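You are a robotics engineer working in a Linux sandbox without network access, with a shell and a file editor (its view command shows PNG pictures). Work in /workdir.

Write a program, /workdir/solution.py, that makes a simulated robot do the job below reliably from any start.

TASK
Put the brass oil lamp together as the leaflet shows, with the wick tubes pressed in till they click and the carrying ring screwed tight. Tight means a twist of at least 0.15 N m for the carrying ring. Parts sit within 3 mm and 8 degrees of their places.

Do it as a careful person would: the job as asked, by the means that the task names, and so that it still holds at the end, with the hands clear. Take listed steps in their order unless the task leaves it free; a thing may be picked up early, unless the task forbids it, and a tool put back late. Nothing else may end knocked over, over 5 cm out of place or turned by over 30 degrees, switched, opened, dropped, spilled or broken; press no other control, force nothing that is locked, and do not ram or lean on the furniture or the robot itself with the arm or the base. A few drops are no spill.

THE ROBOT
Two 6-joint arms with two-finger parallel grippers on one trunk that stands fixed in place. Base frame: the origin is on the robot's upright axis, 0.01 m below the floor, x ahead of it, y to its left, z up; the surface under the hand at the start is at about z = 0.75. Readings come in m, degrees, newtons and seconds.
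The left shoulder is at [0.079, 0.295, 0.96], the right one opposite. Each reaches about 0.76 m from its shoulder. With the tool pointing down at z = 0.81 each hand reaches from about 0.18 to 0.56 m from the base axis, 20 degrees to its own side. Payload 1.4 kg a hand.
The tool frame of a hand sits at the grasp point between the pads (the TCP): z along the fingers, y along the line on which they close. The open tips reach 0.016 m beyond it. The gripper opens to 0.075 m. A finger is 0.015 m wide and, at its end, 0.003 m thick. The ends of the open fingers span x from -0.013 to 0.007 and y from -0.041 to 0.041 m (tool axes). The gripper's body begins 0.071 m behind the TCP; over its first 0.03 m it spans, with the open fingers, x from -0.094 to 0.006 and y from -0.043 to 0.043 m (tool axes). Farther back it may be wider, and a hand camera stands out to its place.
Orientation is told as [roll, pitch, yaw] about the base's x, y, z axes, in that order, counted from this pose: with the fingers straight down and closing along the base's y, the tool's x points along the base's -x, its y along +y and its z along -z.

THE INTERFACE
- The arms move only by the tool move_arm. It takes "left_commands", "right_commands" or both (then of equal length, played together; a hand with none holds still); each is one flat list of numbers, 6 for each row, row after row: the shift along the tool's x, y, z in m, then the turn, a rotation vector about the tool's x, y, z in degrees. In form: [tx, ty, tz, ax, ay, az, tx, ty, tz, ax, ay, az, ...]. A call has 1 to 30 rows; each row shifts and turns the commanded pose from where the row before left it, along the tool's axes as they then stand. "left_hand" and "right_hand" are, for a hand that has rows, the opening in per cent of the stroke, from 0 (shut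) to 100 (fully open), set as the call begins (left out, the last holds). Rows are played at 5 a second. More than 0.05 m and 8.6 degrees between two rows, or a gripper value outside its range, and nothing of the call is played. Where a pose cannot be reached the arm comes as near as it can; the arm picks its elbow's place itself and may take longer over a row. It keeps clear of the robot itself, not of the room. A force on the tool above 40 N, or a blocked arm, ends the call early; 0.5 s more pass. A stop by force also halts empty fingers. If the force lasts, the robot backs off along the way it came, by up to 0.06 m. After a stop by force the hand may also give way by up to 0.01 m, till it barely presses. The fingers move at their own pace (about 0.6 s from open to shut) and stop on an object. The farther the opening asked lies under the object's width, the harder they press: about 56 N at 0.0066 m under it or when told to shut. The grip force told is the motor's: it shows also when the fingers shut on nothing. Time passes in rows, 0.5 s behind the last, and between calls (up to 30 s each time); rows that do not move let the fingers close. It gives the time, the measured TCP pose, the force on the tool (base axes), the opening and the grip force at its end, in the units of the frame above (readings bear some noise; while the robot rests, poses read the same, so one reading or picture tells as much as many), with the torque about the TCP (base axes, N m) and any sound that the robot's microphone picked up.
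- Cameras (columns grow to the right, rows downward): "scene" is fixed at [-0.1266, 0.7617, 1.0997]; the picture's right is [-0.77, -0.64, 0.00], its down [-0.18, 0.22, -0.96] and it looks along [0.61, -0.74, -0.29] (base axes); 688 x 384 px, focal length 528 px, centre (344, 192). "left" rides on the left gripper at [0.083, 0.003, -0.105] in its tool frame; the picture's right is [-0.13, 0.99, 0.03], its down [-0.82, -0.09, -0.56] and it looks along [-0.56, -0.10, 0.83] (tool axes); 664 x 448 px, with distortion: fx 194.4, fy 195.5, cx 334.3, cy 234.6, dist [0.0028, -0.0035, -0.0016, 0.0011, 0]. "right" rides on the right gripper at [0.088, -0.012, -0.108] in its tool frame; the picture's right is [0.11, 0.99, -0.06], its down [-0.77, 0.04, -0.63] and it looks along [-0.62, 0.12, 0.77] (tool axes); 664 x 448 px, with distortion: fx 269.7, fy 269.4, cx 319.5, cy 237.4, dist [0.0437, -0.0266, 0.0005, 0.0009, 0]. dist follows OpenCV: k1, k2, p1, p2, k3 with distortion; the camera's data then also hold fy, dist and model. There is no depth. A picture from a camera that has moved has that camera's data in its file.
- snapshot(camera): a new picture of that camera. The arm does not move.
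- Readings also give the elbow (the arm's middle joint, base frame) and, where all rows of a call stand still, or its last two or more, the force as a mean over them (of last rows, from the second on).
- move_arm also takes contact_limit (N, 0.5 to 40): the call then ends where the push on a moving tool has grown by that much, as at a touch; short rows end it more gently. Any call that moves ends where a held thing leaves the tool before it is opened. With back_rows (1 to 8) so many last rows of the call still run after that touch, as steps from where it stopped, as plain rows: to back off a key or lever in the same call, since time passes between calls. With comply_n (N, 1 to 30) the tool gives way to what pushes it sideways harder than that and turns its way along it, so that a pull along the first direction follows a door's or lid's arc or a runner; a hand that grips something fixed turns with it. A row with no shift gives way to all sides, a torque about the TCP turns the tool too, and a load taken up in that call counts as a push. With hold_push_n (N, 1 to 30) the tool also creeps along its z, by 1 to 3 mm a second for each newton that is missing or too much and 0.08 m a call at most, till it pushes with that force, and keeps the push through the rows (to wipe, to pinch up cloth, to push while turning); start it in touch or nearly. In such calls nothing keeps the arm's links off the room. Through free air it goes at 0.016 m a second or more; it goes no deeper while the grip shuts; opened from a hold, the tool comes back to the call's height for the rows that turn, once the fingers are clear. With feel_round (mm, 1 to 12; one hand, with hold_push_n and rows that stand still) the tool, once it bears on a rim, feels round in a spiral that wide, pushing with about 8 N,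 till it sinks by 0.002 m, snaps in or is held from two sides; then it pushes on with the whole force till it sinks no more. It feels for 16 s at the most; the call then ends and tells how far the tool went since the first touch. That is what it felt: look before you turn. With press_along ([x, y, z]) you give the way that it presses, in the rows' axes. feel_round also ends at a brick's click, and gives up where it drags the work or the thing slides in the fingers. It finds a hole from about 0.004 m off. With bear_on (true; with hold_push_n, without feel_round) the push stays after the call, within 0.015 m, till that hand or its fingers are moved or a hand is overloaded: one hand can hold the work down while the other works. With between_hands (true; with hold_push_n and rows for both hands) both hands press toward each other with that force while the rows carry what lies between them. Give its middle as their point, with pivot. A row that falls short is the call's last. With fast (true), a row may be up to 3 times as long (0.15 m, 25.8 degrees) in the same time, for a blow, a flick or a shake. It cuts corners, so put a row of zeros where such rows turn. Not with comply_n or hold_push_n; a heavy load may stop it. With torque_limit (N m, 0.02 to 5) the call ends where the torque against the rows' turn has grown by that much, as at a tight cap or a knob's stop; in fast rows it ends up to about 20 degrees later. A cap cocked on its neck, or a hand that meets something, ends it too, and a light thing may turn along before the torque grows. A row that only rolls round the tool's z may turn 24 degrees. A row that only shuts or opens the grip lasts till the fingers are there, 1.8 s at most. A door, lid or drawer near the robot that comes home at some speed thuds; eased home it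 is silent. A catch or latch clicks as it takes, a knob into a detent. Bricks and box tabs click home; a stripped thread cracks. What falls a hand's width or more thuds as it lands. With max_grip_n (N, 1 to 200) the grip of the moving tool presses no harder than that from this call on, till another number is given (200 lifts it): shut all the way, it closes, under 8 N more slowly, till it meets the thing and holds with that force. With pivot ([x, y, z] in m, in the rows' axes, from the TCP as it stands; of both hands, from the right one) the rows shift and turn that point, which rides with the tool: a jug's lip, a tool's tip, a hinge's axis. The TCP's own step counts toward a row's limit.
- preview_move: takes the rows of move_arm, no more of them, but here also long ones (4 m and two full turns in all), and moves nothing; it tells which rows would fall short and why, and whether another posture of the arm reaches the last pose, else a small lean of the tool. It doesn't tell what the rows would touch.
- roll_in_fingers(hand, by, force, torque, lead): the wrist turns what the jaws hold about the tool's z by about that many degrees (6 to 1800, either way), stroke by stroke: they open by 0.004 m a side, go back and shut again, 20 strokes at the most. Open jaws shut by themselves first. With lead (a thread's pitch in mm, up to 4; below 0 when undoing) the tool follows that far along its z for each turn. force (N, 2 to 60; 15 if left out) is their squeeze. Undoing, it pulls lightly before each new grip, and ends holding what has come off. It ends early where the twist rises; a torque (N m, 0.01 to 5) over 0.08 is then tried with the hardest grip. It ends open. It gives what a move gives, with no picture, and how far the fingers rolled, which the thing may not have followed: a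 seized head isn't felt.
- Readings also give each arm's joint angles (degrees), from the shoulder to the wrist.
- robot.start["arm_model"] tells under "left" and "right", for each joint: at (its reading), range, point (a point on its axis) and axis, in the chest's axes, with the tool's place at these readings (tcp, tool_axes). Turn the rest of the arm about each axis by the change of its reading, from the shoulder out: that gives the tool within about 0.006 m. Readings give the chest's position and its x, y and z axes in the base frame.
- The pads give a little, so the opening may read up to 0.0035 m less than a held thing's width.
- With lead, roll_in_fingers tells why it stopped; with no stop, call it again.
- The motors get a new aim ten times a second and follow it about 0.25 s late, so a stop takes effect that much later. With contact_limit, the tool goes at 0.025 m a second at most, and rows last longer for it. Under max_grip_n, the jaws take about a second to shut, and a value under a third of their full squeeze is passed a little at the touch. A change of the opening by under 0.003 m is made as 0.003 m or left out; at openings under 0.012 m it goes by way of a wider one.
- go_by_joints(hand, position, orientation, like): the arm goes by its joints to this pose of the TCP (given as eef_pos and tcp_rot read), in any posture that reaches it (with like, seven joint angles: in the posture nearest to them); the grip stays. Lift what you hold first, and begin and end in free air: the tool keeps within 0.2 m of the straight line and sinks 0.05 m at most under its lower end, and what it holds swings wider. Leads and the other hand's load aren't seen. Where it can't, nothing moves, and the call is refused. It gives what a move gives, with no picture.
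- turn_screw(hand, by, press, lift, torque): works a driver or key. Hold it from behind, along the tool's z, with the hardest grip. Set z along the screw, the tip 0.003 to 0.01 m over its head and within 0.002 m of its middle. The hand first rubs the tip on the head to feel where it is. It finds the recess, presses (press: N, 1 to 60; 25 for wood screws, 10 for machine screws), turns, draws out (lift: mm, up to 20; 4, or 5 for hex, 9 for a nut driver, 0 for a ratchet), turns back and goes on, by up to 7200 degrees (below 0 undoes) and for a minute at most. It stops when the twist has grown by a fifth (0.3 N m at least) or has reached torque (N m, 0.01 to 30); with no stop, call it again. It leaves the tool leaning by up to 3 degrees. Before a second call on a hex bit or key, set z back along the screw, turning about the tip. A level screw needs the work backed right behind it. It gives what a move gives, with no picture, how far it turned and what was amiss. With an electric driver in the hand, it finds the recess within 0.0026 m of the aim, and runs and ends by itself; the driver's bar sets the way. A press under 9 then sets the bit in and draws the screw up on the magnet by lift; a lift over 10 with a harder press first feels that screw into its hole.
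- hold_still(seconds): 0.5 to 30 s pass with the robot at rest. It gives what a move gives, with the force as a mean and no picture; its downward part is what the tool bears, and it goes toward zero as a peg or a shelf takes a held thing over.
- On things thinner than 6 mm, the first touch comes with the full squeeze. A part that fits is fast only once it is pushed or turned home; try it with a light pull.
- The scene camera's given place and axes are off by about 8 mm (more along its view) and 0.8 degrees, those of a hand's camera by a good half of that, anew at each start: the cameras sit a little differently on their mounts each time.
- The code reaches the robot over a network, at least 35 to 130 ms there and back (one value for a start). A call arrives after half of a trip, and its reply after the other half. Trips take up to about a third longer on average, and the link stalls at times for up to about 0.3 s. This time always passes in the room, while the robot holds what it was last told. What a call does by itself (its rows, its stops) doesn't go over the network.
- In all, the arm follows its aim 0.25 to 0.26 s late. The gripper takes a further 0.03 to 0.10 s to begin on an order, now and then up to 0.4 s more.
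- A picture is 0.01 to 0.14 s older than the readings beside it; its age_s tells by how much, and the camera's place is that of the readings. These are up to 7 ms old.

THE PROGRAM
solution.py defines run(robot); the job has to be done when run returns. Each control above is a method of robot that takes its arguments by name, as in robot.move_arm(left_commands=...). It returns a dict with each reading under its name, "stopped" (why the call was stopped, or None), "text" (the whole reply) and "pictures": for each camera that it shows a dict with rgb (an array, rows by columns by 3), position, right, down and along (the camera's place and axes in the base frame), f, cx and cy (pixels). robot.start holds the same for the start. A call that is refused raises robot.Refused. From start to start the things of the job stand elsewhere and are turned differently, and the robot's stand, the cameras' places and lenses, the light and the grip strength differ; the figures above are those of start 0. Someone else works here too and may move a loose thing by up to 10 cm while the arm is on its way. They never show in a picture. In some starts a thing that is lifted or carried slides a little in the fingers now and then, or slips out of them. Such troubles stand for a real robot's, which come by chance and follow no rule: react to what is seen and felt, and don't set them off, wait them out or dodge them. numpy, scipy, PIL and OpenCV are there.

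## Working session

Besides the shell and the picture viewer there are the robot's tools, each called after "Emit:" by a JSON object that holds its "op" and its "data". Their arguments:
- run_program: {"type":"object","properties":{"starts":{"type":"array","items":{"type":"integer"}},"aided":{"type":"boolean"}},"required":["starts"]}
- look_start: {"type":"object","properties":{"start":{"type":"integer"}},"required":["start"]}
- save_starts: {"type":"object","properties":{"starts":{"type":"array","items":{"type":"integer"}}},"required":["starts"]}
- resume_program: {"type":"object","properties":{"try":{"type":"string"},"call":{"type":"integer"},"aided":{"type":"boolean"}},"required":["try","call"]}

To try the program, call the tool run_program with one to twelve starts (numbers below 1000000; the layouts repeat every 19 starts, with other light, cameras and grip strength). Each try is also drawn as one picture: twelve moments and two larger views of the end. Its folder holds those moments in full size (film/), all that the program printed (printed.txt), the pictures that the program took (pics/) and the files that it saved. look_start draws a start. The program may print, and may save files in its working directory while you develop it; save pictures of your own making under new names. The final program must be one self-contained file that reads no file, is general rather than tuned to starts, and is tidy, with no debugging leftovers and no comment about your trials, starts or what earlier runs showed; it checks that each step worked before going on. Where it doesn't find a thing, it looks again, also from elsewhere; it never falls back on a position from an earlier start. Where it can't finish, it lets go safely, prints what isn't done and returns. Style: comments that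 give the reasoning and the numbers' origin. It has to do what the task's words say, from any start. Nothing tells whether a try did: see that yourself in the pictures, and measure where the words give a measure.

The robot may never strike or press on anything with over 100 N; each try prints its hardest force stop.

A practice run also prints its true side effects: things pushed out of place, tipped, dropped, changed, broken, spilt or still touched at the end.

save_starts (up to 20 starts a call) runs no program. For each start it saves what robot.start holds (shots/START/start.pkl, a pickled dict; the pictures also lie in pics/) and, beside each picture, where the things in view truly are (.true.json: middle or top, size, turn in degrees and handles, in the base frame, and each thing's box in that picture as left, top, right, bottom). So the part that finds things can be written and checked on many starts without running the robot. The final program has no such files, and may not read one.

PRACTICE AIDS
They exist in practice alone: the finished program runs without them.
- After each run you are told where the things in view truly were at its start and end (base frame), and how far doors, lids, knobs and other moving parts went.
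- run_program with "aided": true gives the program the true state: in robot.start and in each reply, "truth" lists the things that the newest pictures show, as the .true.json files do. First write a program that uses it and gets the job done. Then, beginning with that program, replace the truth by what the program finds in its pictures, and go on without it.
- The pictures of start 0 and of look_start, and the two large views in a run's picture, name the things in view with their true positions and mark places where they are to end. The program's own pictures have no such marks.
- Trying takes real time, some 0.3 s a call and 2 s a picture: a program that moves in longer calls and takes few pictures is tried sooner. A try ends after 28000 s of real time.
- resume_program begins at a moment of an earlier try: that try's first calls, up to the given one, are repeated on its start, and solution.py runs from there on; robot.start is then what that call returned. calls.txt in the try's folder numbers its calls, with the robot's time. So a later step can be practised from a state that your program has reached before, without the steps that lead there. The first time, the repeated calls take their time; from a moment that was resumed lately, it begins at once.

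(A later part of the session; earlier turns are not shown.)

View /workdir/runs/048_start75/film.png

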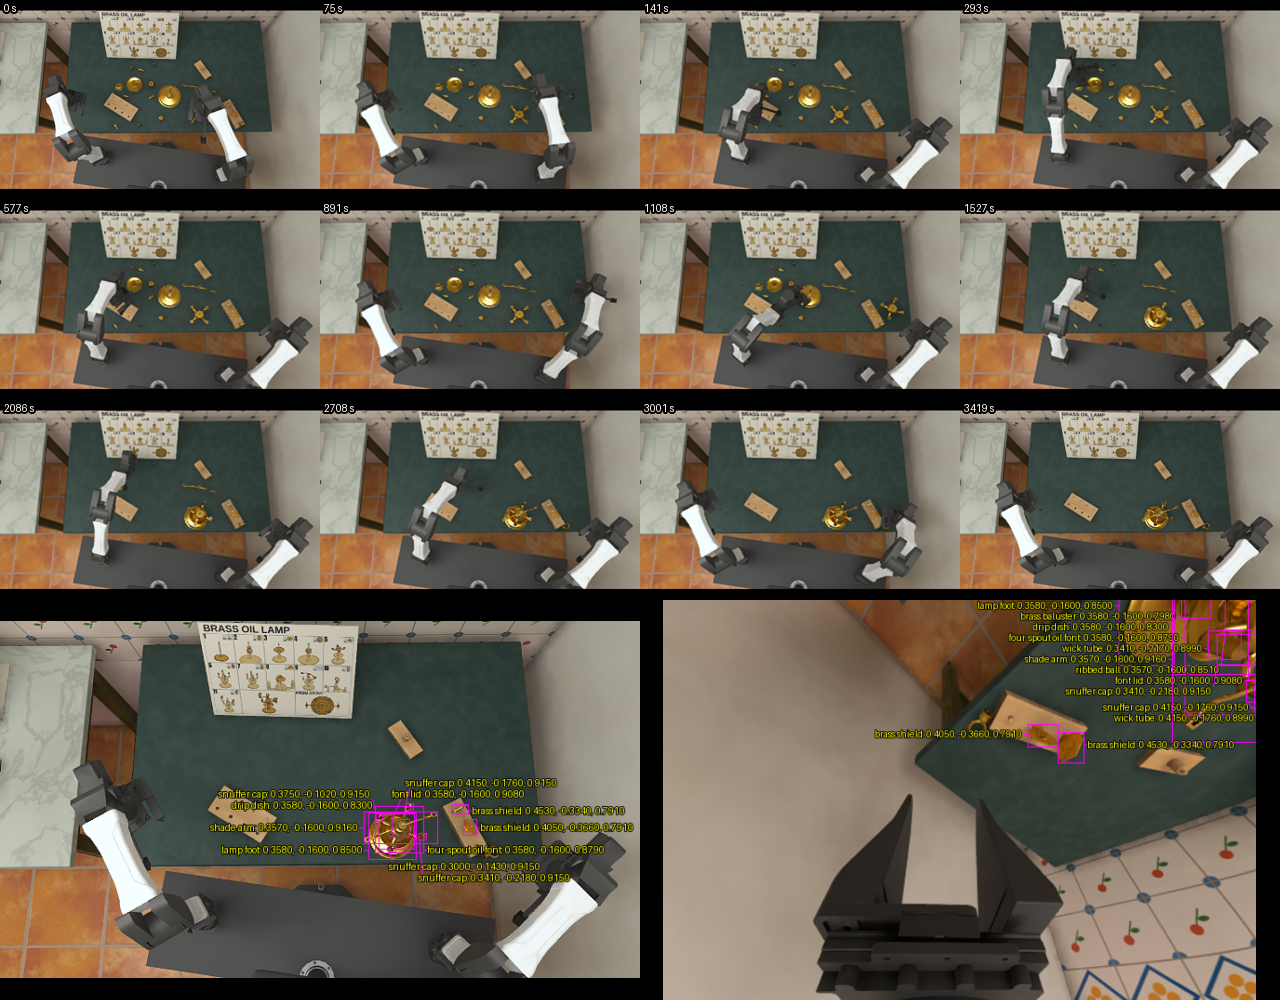

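View /workdir/runs/048_start78/film.png

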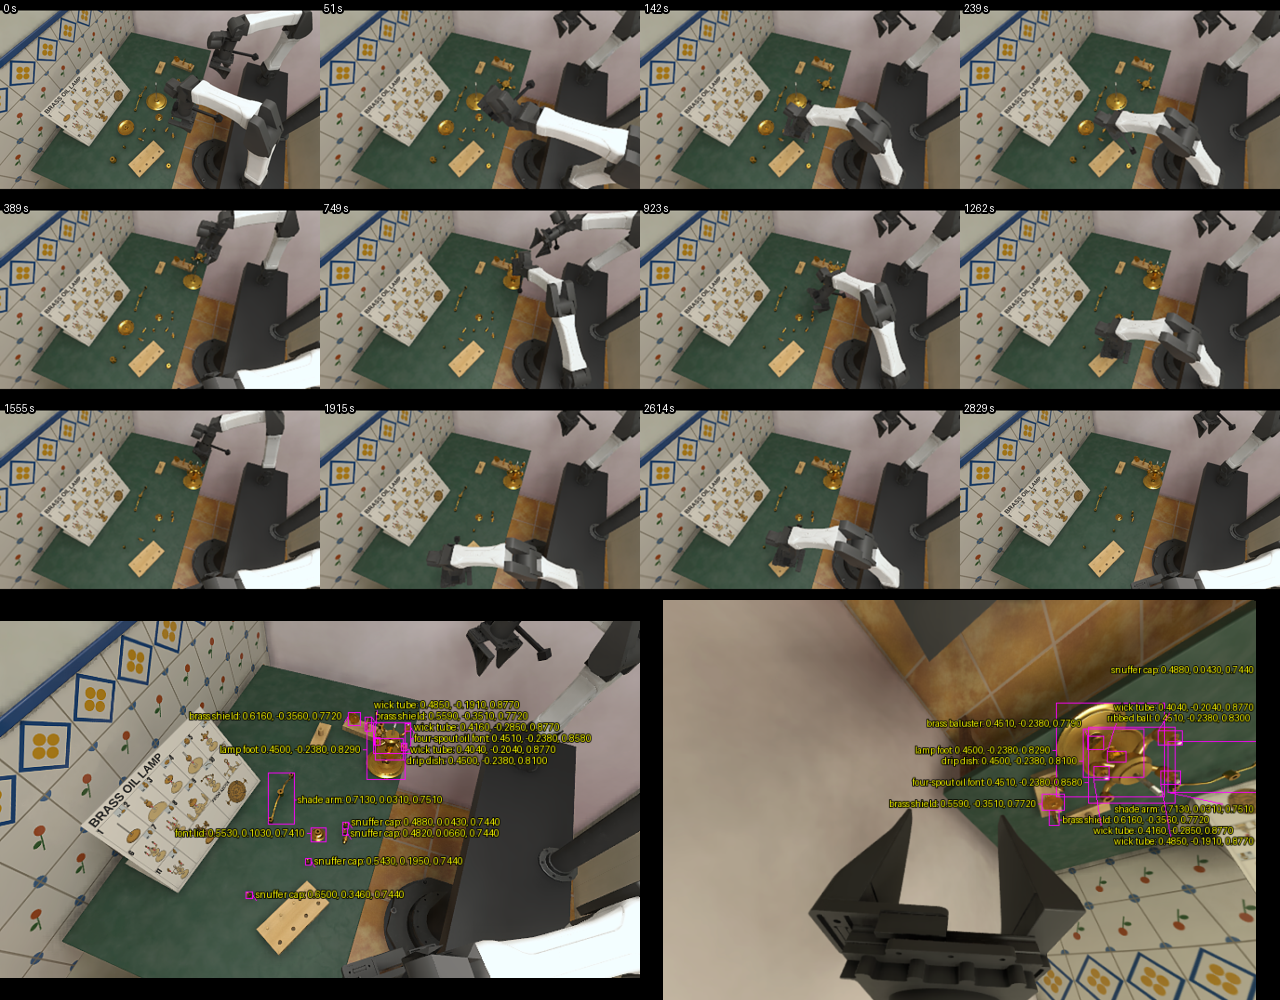

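```bash
cd /workdir; wc -l src/*; cat src/70_handling.py
```

```text
   123 src/10_geometry.py
   151 src/20_kinematics.py
   124 src/25_solids.py
   104 src/27_parts.py
   117 src/30_view.py
   204 src/35_calibration.py
   210 src/40_arm.py
    98 src/45_space.py
   111 src/50_fitting.py
    99 src/53_table.py
   261 src/55_search.py
   166 src/60_bench.py
    95 src/62_stock.py
   126 src/65_grips.py
   275 src/70_handling.py
   270 src/72_mounting.py
   262 src/75_job.py
  2796 total
# ---------------------------------------------------------------- handling

class Handling(Stock):
    """Takes parts up and sets them down."""

    def space_at(self, arm, thing, **changes):
        """An arm's room for taking a part."""
        space = self.space(arm, other=PARK, **changes)
        space.floor = min(thing.lowest, self.table.z + 0.003)
        return space

    def plan(self, thing, site, fine=False):
        grips = [best_grip(thing, site, self.space_at(arm, thing), self.space(arm, [thing], other=PARK), fine)
                 for arm in ([site.arm] if site.arm else self.arms)
                 if norm(thing.middle[:2] - arm.root[:2]) < 0.74 + thing.shape.radius]
        grip = min(filter(None, grips), key=lambda grip: grip.cost, default=None)
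        log('plan', thing.kind, thing.middle.round(3), round(deg(np.arccos(.99999 * thing.T[2, 2]))), grip and (grip.arm.name, round(float(grip.cost), 2), grip.hold.spot, round(deg(np.arctan2(-grip.tool[2, 0], -grip.tool[2, 2]))), site.goals[grip.goal][:3, 3].round(3), round(deg(np.arccos(.99999 * site.goals[grip.goal][2, 2])))))
        return grip

    def within_reach(self, thing, bearable, **changes):
        """Whether a hand could take a part at a bearable cost if the table were changed so."""
        return any(picking(self.space_at(arm, thing, **changes), thing, hold, *grips_on(thing, hold)).min(initial=99) < bearable
                   for hold in HOLDS[thing.kind] if hold.cost < bearable for arm in self.arms)

    def reach(self, arm, tool, opening=None):
        self.travel(arm, arm.joints_for(tool), opening)

    def in_dish(self, thing):
        return thing.kind == "cap" and thing.lowest > self.table.z + 0.001 and any(
            part.kind == "dish" and norm((part.middle - thing.middle)[:2]) < 0.05 for part in self.parts)

    def refit(self, thing, views):
        """Corrects a loose part's pose. If the last view does not bear it out, it is sought anew."""
        if self.in_dish(thing):
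            return
        before = thing.middle   #dev
        lying = abs(thing.T[2, 2]) < 0.997
        play = freedom(0.003, 0.002, 0.05 if lying else 0.005, 0.08 * (lying or thing.kind in FOLD))
        outlines = fit(views, [([thing], play)], self.parts)[0][0]
        log('refit', thing.kind, ((thing.middle - before) / MM).round(1), np.round([likeness([o]) for o in outlines], 2))
        show(views, [thing])
        if likeness(outlines) < 0.25 or len(outlines[-1].support) > 15 and likeness(outlines[-1:]) < 0.15:
            self.lose(thing)
            raise Failed(f"the {thing.kind} is no longer where it was")

    def examine(self, thing):
        views = self.close_ups(thing.middle, viewing_distance(thing.shape.radius), 2, thing)
        if thing.kind == "tube":
            twin, others = end_for_end(thing), [part for part in self.parts if part is not thing]
            if any(best is twin for _, best in rated([copy.copy(thing), twin], views, others, 0.05)[:1]):
                log('FLIPPED')
                thing.T = twin.T
        self.refit(thing, views)
        return views

    def arrive(self, arm, tool, depth):
        """Brings the open fingers round something, to within a millimetre or two."""
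        aside = apply(inv(tool), arm.tool[:3, 3])
        if norm(aside[1]) > 0.003:   # in line first, lest a finger land on it
            arm.glide(tool @ pose(aside * (1, 0, 1)))
        for bearable in (2.2, 2.6, 3, 4):
            arm.glide(tool)
            if norm(arm.tool[:3, 3] - tool[:3, 3]) > 0.012:
                break
            arm.trim(Z * depth, apply(tool, Z * depth), 1.3 * MM, 1.3 * MM, 4)
            miss = apply(arm.tool, Z * depth) - apply(tool, Z * depth)
            log('  arrived', (miss / MM).round(1), (aside / MM).round(1))
            if norm(miss) < bearable * MM:
                return
            arm.glide(tool @ pose(-0.025 * Z))
        raise Failed("the fingers do not get to their place")

    def take(self, thing, grip, views):
        arm, hold = grip.arm, grip.hold
        self.park(self.rig.other(arm))
        self.reach(arm, thing.T @ grip.tool @ pose(-0.04 * Z), opening_for(hold))
        view = self.look(arm)
        if self.part("foot") in self.doubted:
            raise Failed("the foot is not where it was")
        self.refit(thing, views + [view])
        self.arrive(arm, thing.T @ grip.tool, hold.depth * MM)
        arm.close(hold.squeeze)
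        log('  closed', arm.opening, (step_between(thing.T @ grip.tool, arm.tool) / MM).round(1))
        if abs(arm.opening / MM - hold.width * thing.scale) > min(4, 0.7 * hold.width):
            if thing.kind != "foot":
                self.lose(thing)
            raise Failed(f"the fingers missed the {thing.kind}")
        thing.in_hand, thing.home, arm.held = squeezed(thing, hold, inv(thing.T) @ arm.tool), thing.T, thing
        if thing.kind == "shield" and thing.T[2, 2] > 0.95:
            self.draw_out(arm, thing)
        if thing.kind != "foot":
            self.lift(arm, thing.home[2, 3] + 0.04 - thing.T[2, 3])
        thing.lifted = arm.q

    def draw_out(self, arm, shield):
        """Draws a shield just out of its rack. The rack is light and may bind on the tang, which
        then does not show; it is put down again, and the fingers ease off for a moment."""
        start = arm.tool
        for _ in range(4):
            arm.glide(shifted(start, 0.02 * Z))
            tang = brassiness(self.look(arm), [shield.at(0, 0, z) for z in range(-2, 4)])
            log('  tang', tang)
            if tang > 0.35:
                return
            arm.glide(start)
            arm.follow([arm.q], 2, opening=0.012)
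            arm.close(arm.squeeze)
            start = arm.tool
            shield.in_hand = inv(start) @ shield.home
        raise Failed("the shield sticks in its rack")

    def lift(self, arm, height):
        """Goes up; at the end of its reach the arm has to draw in as well, and high up to lean."""
        inward = -heading(azimuth(arm.tool[:3, 3] - arm.root))
        goals = [nudged(arm.tool, height * np.r_[Z + share * inward, lean * np.cross(Z, inward)])
                 for share, lean in ((0, 0), (0.3, 0), (0.8, 0), (0, 3), (0, 6))]
        goal = next((goal for goal in goals if arm.line(goal) is not None), goals[0])
        arm.glide(goal)
        if arm.held:
            arm.weigh(goal)

    def release(self, arm, back=0.04):
        arm.held = None
        arm.follow([arm.q], 1, opening=arm.opening + LET_GO)
        goals = [arm.tool @ pose(-back * Z) @ spin(Y, lean) for lean in (0, -0.1, 0.1, -0.25, 0.25)]
        arm.glide(next((goal for goal in goals if arm.line(goal) is not None), goals[0]), rest=0)

    def room(self, without):
        """For each cell of the table, how far it is from anything that stands there, or from the edge."""
        free = (self.table.heights == 0) & (self.table.margin > 0)
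        for part in self.parts:
            if part not in without:
                free[self.table.cell(part.surface)] = False
        return ndimage.distance_transform_edt(free) * self.table.CELL

    def handy(self, thing, site=None):
        """Poses on free table from which an arm can well take a part on to its site: at a middling
        distance, and turned to the arm as it will be there; or else lying with its top away from it."""
        # A shield cannot stand on the table. A lid that is let go at 60 degrees falls upright.
        rests = rad({"shield": [94], "lid": [0, 60, 135]}.get(thing.kind, RESTS[thing.kind]))
        T = spin(X, rests * np.sign(thing.T[2, 1] + 0.1)) @ pose(-thing.shape.middle)
        if thing.kind not in FOLD:
            T = T @ spin(Z, np.sign(thing.T[2, 1] + 0.1) * np.pi / 2 - azimuth(thing.T[2]))
        T[:, 2, 3] += self.table.z - apply(T, thing.shape.corners)[..., 2].min(1)
        spots = grid(np.arange(0.25, 0.6, 0.025), np.arange(-0.55, 0.56, 0.025), [0], compass(24))
        goals = (pose(spots[:, :3]) @ spin(Z, spots[:, 3]) @ T[:, None]).reshape(-1, 4, 4)
        outline = apply(goals, picked(thinned(thing.shape.surface, 0.012), 40))
        lane = cKDTree(self.lane[:, :2]).query(self.table.spots)[0].reshape(self.table.heights.shape)
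        room = np.minimum(self.room([thing]), lane - 0.09)[self.table.cell(outline)].min(1)
        goals, room = goals[room > 0.015], room[room > 0.015]
        spots, lying, costs = apply(goals, thing.shape.middle), goals[:, 2, 2] < 0.9, []
        for arm in self.arms:
            line, askew, unfit = (spots - arm.root)[:, :2], 0, False
            if site and thing.kind in FOLD:
                goal = site.goals[np.argmin(site.costs)]
                wanted = azimuth(goal[:3, 0]) - azimuth(goal[:3, 3] - arm.root)
                askew = wrap(azimuth(goals[:, :3, 0]) - azimuth(line) - wanted, 2 * np.pi / FOLD[thing.kind])
                # A shield that is taken lying goes in with the fingers nearly level, and square to its face.
                unfit = site.arm not in (None, arm) or thing.kind == "shield" and abs(np.cos(wanted)) > 0.7
            askew = np.where(lying, wrap(azimuth(goals[:, :3, 2]) - azimuth(line)), askew)
            costs.append(((norm(line, axis=1) - np.where(lying, 0.33, 0.42)) / 0.07) ** 2 + (askew / 0.8) ** 2 + 20 * unfit)
        crowded = (np.maximum(0, 0.05 - room) / 0.02) ** 2 + (np.maximum(0, 0.33 - spots[:, 0]) / 0.05) ** 2
        way = norm(spots - thing.middle, axis=1)
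        return Site(goals, np.min(costs, 0) + crowded + way / 0.25 + 2 * (way < 0.04) + 5 * (T[0, 2, 2] - goals[:, 2, 2]), 0)

    def set_down(self, arm, goal):
        thing = arm.held
        above = shifted(goal, 0.02 * Z) @ inv(thing.in_hand)
        self.reach(arm, above)
        arm.weigh(above)
        arm.glide(shifted(above, -0.0215 * Z), 0.006)
        thing.T = shifted(goal, (thing.middle - apply(goal, thing.shape.middle)) * (1, 1, 0))
        self.release(arm)

    def slide(self, arm, goal):
        """The foot weighs more than a hand may bear, so it stays on the table. Friction leaves it
        short of the hand's aim; the second stroke aims as much beyond the goal."""
        foot = arm.held
        tool = goal @ inv(foot.in_hand)
        arm.glide(tool, 0.006)
        log('  slid', (step_between(goal, foot.T) / MM).round(), arm.force)
        arm.glide(shifted(tool, (tool - arm.tool)[:3, 3] * (1, 1, 0)), 0.006)
        log('  slid', (step_between(goal, foot.T) / MM).round(), arm.force)
        foot.T = shifted(goal, (arm.tool - tool)[:3, 3] * (1, 1, 0))
        self.release(arm)

    def move(self, thing, site, views):
        """Puts a part elsewhere on the table."""
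        grip = self.plan(thing, site) or self.plan(thing, site, fine=True)
        if not grip:
            self.unblock(thing)
            raise Failed(f"there is no way to get hold of the {thing.kind}")
        self.take(thing, grip, views)
        (self.slide if thing.kind == "foot" else self.set_down)(grip.arm, site.goals[grip.goal])

    def put_aside(self, thing):
        self.uncover(thing)
        views = self.examine(thing)
        self.move(thing, self.handy(thing), views)

    def put_back(self, arm):
        """Sets a held part down where it was taken; if that is awkward or has been tried, on free table."""
        thing = arm.held
        goals, costs = self.handy(thing)[:2]
        if thing.home is not None:
            homes, thing.home = thing.home @ spin(Z, compass(FOLD.get(thing.kind, 24))), None
            goals, costs = np.vstack([homes, goals]), np.r_[np.zeros(len(homes)), costs + 8]
        site = Site(goals, costs + np.random.rand(len(goals)), 0)
        costs = placing(self.space(arm, [thing], other=PARK), site, arm.opening, thing.in_hand)
        log('put back', np.argmin(costs), costs.min())
        self.set_down(arm, goals[np.argmin(costs)])

    def uncover(self, thing):
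        """Moves any larger part under which a part has rolled, lest it be lifted along."""
        above = thing.surface + np.arange(0.005, 0.04, 0.002)[:, None, None] * Z
        for other in [] if self.in_dish(thing) else self.loose():
            if other.kind in ("dish", "font", "arm") and other.shape.radius > thing.shape.radius:
                if cKDTree(other.surface).query(above, distance_upper_bound=MM)[0].min() < MM:
                    log('UNCOVER', thing.kind, other.kind)
                    self.put_aside(other)

    def unblock(self, thing):
        """Moves a neighbour that bars the way to a part; else pushes the part itself, and seeks it anew."""
        others = [part for part in self.loose() if part is not thing and part.kind != "foot"]
        others.sort(key=lambda part: norm(part.middle - thing.middle))
        for other in [] if self.within_reach(thing, 15) else others[:4]:
            if self.within_reach(thing, 15, without=[other]) and self.within_reach(other, 7):
                return self.put_aside(other)
        if thing.kind != "foot":
            with contextlib.suppress(Failed):
                self.nudge(thing)
            self.lose(thing)

    def nudge(self, thing):
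        """Pushes a part some way toward free table with the closed fingertips."""
        way, tips = 0.035, 0.014 * Z
        toward, lean, push = grid(compass(16), rad([0, 20, 40]), compass(16) + np.random.rand()).T
        surface, push = thing.surface, heading(push)
        middle = surface[np.argmin(norm(surface - thing.middle, axis=1))] if thing.kind == "arm" else thing.middle
        middle = np.r_[middle[:2], max(middle[2] - 0.002, self.table.z + 0.005)]
        behind = (middle - surface) @ push.T * (np.abs((surface - middle) @ cross(push, Z).T) < 0.012)
        tools = hand_pose(middle - push * (behind.max(0)[:, None] + 0.012), toward, lean) @ pose(-tips)
        room = self.room([thing])[self.table.cell(picked(surface, 40) + way * push[:, None])]
        costs = 3 * norm(middle + way * push - (0.4, 0, middle[2]), axis=1) - 20 * np.minimum(room, 0.03).mean(1)
        ends, totals = shifted(tools, (way + 0.008) * push), []
        above, away = shifted(tools, 0.04 * Z), shifted(ends, 0.04 * Z - 0.01 * push)
        for arm in self.arms:
            total = comfort(self.space(arm, other=PARK), tools, 10 * costs, 0.002, above, above, 400)
            totals.append(comfort(self.space(arm, [thing], other=PARK), ends, total, 0.002, tools, away, 200))
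        k, n = np.unravel_index(np.argmin(totals), np.shape(totals))
        log('nudge', np.min(totals), push[n], deg(lean[n]))
        if np.isfinite(totals[k][n]):
            self.park(self.arms[1 - k])
            self.reach(self.arms[k], above[n], 0.002)
            for tool in (tools[n], ends[n], away[n]):
                self.arms[k].glide(tool, 0.006)

    def fetch(self, kind, site):
        """Takes up a part of this kind with a grip that suits the site, if need be after laying it
        better. Returns the arm that holds it."""
        things = [part for part in self.loose() if part.kind == kind]
        if not things:
            raise Failed(f"no {kind} is to be found")
        grips = [self.plan(thing, site) for thing in things] if len(things) > 1 else [None]
        thing = things[np.argmin([grip.cost if grip else np.inf for grip in grips])]
        self.uncover(thing)
        for bearable in (7, 12, np.inf, np.inf):
            views = self.examine(thing)
            racked = kind == "shield" and thing.T[2, 2] > 0.95   # it could only be laid worse
            grip = self.plan(thing, site) or racked and self.plan(thing, site, fine=True)
            if grip and (grip.cost < bearable or racked or not self.plan(thing, self.handy(thing, site))):
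                self.take(thing, grip, views)
                return grip.arm
            self.move(thing, self.handy(thing, site), views)
        raise Failed(f"there is no way to bring the {kind} to its place")
```

```bash
cd /workdir && cat src/60_bench.py src/62_stock.py
```

```text
# ------------------------------------------------------------------- bench

# Postures (degrees) that turn every joint widely while the camera sweeps the table from high up.
SURVEY = rad([(-22, -21, 106, 81, 73, 3), (-26, 35, 51, 65, 64, -72), (-11, 33, 54, 78, 95, -74),
              (29, 38, 51, 84, 123, -62), (41, 30, 50, 78, 89, -57), (15, 19, 84, 76, 124, -80),
              (-8, -9, 122, 14, 113, -93), (27, 7, 97, 62, 133, -46), (59, -1, 116, 23, 136, -60),
              (65, -25, 110, 81, 123, 52), (33, 31, 57, 71, 72, 88), (48, 19, 74, 83, 124, 92),
              (9, -3, 110, 24, 62, 96), (-2, -8, 119, 45, 48, 79), (-34, 21, 76, 83, 55, 37)])
SIGHT = unit([-0.36, 0, 0.93])   # in tool axes: the middle of what the fingers leave free of the picture


def strain(arm, q):
    """How much postures are to be avoided: near a joint's end, a straight or folded elbow, a leaning
    back, and a hand turned so far sideways that two axes nearly meet and the calibration holds badly."""
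    q = np.nan_to_num(q)
    spare = np.stack([arm.leeway(q) - 0.2, q[..., 2] - rad(50), rad(135) - q[..., 2], q[..., 1] + rad(25),
                      rad(70) - np.abs(q[..., 4] - np.pi / 2)], -1)
    return (np.minimum(spare, 0) ** 2).sum(-1) / 0.2 ** 2


def viewing_distance(radius):
    """From this far, a thing fits into the picture between the open fingers."""
    return 0.155 + 1.3 * min(radius, 0.07)


class Bench:
    """What is known of the table and the parts on it, and the looking that keeps it true."""

    def __init__(self, rig):
        self.rig, self.arms = rig, rig.arms
        self.parts, self.lamp, self.doubted = [], [], []
        self.table, self.scale = None, 0.98

    def survey(self):
        views = []
        for arm in self.arms:
            raised = arm.q - np.eye(6)[1] * max(0.02, 1.02 - arm.tool[2, 3]) / 0.25   # over the rod, by the shoulder
            arm.follow(np.vstack([arm.sweep(arm.q, raised), arm.sweep(raised, PARK)]))
        for arm in self.arms:
            for q in [*SURVEY, PARK]:
                arm.follow(arm.sweep(arm.q, q), rest=3)
                views.append(self.rig.look(arm))
        self.rig.landmarks = Landmarks(views, True)
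        dump(views, 'survey')
        checkpoint(self, 'cal')
        return views

    def level(self, views):
        """Tilts the frame so that the parts that rest on the table are equally high."""
        bases = np.array([[*part.middle[:2], part.lowest] for part in self.parts if part.kind not in ("shield", "ring")])
        centre, weight = np.median(bases, 0), np.ones(len(bases))
        A, heights = np.c_[(bases - centre)[:, :2], weight], bases[:, 2] - centre[2]
        for width in (4, 3, 2, 1, 1):
            plane = np.linalg.solve(A.T * weight @ A + np.diag([0.01, 0.01, 0]), A.T * weight @ heights)
            weight = 1 / (1 + ((A @ plane - heights) / (width * MM)) ** 2) ** 2
        log('level', deg(plane[:2]), ((A @ plane - heights) / MM).round(1))
        level = turned(np.eye(4), swing(unit(np.r_[-plane[:2], 1]), Z), centre)
        for arm in self.arms:
            arm.level = level @ arm.level
        for view in views:
            view.T = level @ view.T
        for part in self.parts:
            part.T = shifted(part.T, apply(level, part.T[:3, 3]) - part.T[:3, 3])
        self.rig.landmarks.points = apply(level, self.rig.landmarks.points)
        self.table.z = centre[2] + plane[2]

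    def part(self, kind):
        for part in self.parts:
            if part.kind == kind:
                return part
        raise Failed(f"no {kind} is to be found")

    def loose(self):
        return [part for part in self.parts if part not in self.lamp + [arm.held for arm in self.arms]]

    def space(self, arm, without=(), other=None, extra=()):
        """An arm's room as it is; or without some parts, with the other arm in other postures, with extra things."""
        points = [self.table.points, OFF_LIMITS]
        points += [part.surface for part in (*self.parts, *extra) if part not in (arm.held, *without)]
        load = None if arm.held in (None, *without) else thinned(apply(arm.held.in_hand, arm.held.shape.surface), 0.008)
        return Space(arm, np.vstack(points), self.table.z, load, self.rig.other(arm).q if other is None else other)

    def travel(self, arm, q, opening=None):
        """If there is no other way, a held part may brush what is near it."""
        for without in ([], [arm.held]):
            space = self.space(arm, without)
            if np.isfinite(q).all() and any(space.travel(q, opening, scatter) for scatter in (0, 0.15, 0.3, 0.08, 0.5)):
                return
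        raise Failed(f"no free way for the {arm.name} arm")

    def park(self, arm):
        """Takes an arm out of the way. A held part waits just over where it was taken, with not far to fall."""
        q = arm.held.lifted if arm.held else PARK
        if norm(arm.q - q) > 0.1:
            self.travel(arm, q)

    def viewpoints(self, arm, point, distance, views, hiders, slant):
        """Postures from which to look at a point: first those that add most to the other views
        and whose slant from straight above it lies in the given range (degrees)."""
        toward, lean, roll, far = grid(compass(18), rad(range(-15, 76, 15)), rad(range(-100, 101, 50)), (1, 1.2, 1.5)).T
        eye = arm.camera_mount()[:3, 3]
        T = hand_pose(point, toward, lean, roll) @ pose(-eye - np.outer(far * distance, SIGHT))
        T = T[arm.leeway(arm.inverse(T)) > -0.1]
        q, eyes = arm.joints_for(T, 3), apply(T, eye)

        def knowledge(places):
            rays = (places - point) / distance
            square = (rays ** 2).sum(-1)[..., None, None]
            return (np.eye(3) - rays[..., None] * rays[..., None, :] / square) / square
        known = sum((knowledge(view.place) for view in views), 0.03 * np.eye(3))
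        cost = strain(arm, q) + 0.8 * norm((q - arm.q) * JOINT_COST, axis=1) - np.log(np.linalg.det(known + knowledge(eyes)))
        slants = deg(np.arccos(unit(eyes - point)[:, 2]))
        cost += ((slants - np.clip(slants, *slant)) / 15) ** 2
        for view in views:
            cost += 2 * (unit(eyes - point) @ unit(view.place - point) > 0.9)
        for solid, U in hiders:
            cost += 3 * (solid.first_hit(apply(inv(U), point), apply(inv(U), eyes), 2 * MM) < 1)
        order = np.argsort(cost)
        return q[order[arm.leeway(q[order]) > 0.05]]

    def face(self, space, point, distance, views, hiders, slant):
        """Brings a camera to the best viewpoint that it can get to; tells whether there was one."""
        for batch in np.array_split(self.viewpoints(space.arm, point, distance, views, hiders, slant), 12):
            free = batch[space.clearance(batch, STROKE) > 0.018] if len(batch) else []
            with contextlib.suppress(Failed):
                if any(space.travel(q, STROKE) for q in free[:3]):
                    return True
        return False

    def look(self, arm):
        """Takes a picture, and notes the parts in whose place it shows bare table."""
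        view = self.rig.look(arm)
        bare = view.bare * ~view.own_hand(4)
        for part in self.loose() + self.lamp[:1]:
            pixels = view.project(part.core)
            share = np.mean(view.inside(pixels) * sample(bare, pixels)) / 255
            if part.kind == "foot" and share > 0.1:
                self.trace(part, [view, self.rig.look(self.rig.other(arm))])
            elif share > 0.8 and norm(view.place - part.middle) < 0.45:
                log('doubted', part.kind, part.middle)
                self.doubted.append(part)
        return view

    def trace(self, foot, views):
        """Follows a foot that has been moved, at once, since its rod is in the arms' way."""
        shifts = grid(*[np.arange(-0.132, 0.133, 0.004)] * 2, [0])
        merit = sum(brassiness(view, foot.core + shifts[:, None]) for view in views) - 0.5 * norm(shifts, axis=1)
        shift = shifts[np.argmax(merit)]
        log('trace', shift, merit.max())
        if norm(shift) > 0.01:
            for part in self.lamp or [foot]:
                part.T = shifted(part.T, shift)
            self.doubted.append(foot)

    def close_ups(self, point, distance, count, subject=None, slant=48):
        """Views of a point from several sides, by the nearer of the empty hands."""
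        arm, views = min(self.arms, key=lambda arm: (bool(arm.held), norm(arm.root - point))), []
        hiders = [(part.body, part.T) for part in self.parts if part is not subject] + [(STAND, np.eye(4))]
        hiders = [(solid, T) for solid, T in hiders if solid.depth(apply(inv(T), point)) < -3 * MM]
        self.park(self.rig.other(arm))
        for _ in range(count):
            if self.face(self.space(arm), point, distance, views, hiders, (0, slant)):
                views.append(self.look(arm))
        if len(views) < 2:
            raise Failed("no room to look from")
        return views
# ------------------------------------------------------------------- stock

class Stock(Bench):
    """Finds the parts, and finds them again when they are no longer where they were."""

    trail = np.array([0.4, 0.0])   # where the search for what is missing begins
    vain_hunts = 0

    def missing(self):
        return list((Counter(PARTS) - Counter(part.kind for part in self.parts)).elements())

    def add(self, thing):
        if thing:
            log('found', thing.kind, thing.middle.round(3), round(thing.score, 2), 'z', round((thing.lowest - self.table.z) / MM, 1))
            self.parts.append(thing)
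            self.table.leave_out(thing)
        return thing

    def lose(self, thing):
        self.parts.remove(thing)
        self.trail, self.vain_hunts = thing.middle, 0

    def evidence(self, views, centre, reach, height):
        centre = np.r_[centre[:2], self.table.z]
        return Evidence(views, centre - (*reach, 0.008), centre + (*reach, height), self.table.holds)

    def take_stock(self, views):
        learn_table_colours(views)
        self.table = Table(views)
        evidence = self.evidence(views, (0.525, 0), (0.425, 0.85), 0.09)
        self.find_large(views, evidence, [], 0.2)
        self.level(views)
        barren = []
        self.look_closely(evidence, barren, [], self.table.specks())
        self.level([])
        self.look_into_dish(0.35)
        self.trail = barren[0].middle if barren else self.trail

    def find_large(self, views, evidence, fallen, least):
        for kind in self.missing():
            if kind not in SMALL:
                thing = self.add(find_part(views, evidence, [kind], self.parts, self.scale, self.table.z, fallen, least))
                if thing and kind == "foot":   # all parts share one size, which the largest tells best
                    fit(best_views(views, thing.middle, 14), [([thing], freedom(0.003, 0.003, 0.01, 0, 0.03))])
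                    self.scale = thing.scale

    def look_closely(self, evidence, barren, fallen, specks=()):
        """Goes to wherever brass is left over, then to any other speck on the table.
        Places that turn out empty are added to barren."""
        def allowed(places):   # on the table or on something low, and not the leaflet's print
            height, cell = places[..., 2] - self.table.z, self.table.cell(places)
            top = np.maximum(0.02 + self.table.heights[cell], 0.045 * bool(fallen))
            return (-0.003 < height) & (height < np.minimum(top, self.table.margin[cell]))

        while self.missing() and len(barren) < 30:
            evidence.explain(self.parts + barren)
            places = [p for p in specks if all(norm(p - t.middle) > t.shape.radius for t in self.parts + barren)]
            place = next((p for p in (evidence.densest(allowed), *places) if p is not None), None)
            if place is None:
                return
            count, size = len(self.parts), max(shape_of(kind, self.scale).radius for kind in self.missing())
            views = self.close_ups(place, viewing_distance(size), 4 if fallen else 3)
            near = self.evidence(views, place, (1.8 * size,) * 2, 0.08 if fallen else 0.06)
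            self.find_large(views, near, fallen, 0.33)
            if set(self.missing()) & set(SMALL):
                thing = find_part(views, near, SMALL, self.parts, self.scale, self.table.z, fallen, 0.33)
                self.add(thing if thing and allowed(thing.middle) else None)
            if len(self.parts) == count:
                barren.append(Thing("ball", pose(place - 0.014 * Z), 1.3))

    def look_into_dish(self, least):
        if "cap" in self.missing() and "dish" not in self.missing():
            dish = self.part("dish")
            views = self.close_ups(dish.middle, 0.21, 6, dish, 30)
            fit(views, [([dish], freedom(0.003, 0.002, 0.005))], self.parts)
            while "cap" in self.missing():
                merit, cap = search_dish(views, dish, "cap", [part for part in self.parts if part.kind in SMALL])
                cap.score = merit   #dev
                if not self.add(cap if merit > least else None):
                    return

    def hunt(self):
        """Looks for what is missing: round the place where it last was, then all over the table."""
        barren, places = [], grid((0.3, 0.55), np.linspace(-0.48, 0.48, 5))
        for place in [self.trail[:2], *places[np.argsort(norm(places - self.trail[:2], axis=1))]]:
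            if not self.missing():
                return
            log('hunt', self.missing(), place)
            views = self.close_ups(np.r_[place, self.table.z], 0.28, 5)
            evidence = self.evidence(views, place, (0.2, 0.2), 0.09)
            fallen = [kind for kind in self.missing() if kind != "foot"]
            self.find_large(views, evidence, fallen, 0.5)
            self.look_closely(evidence, barren, fallen)
        self.look_into_dish(0.3)
        self.vain_hunts += bool(self.missing())
```

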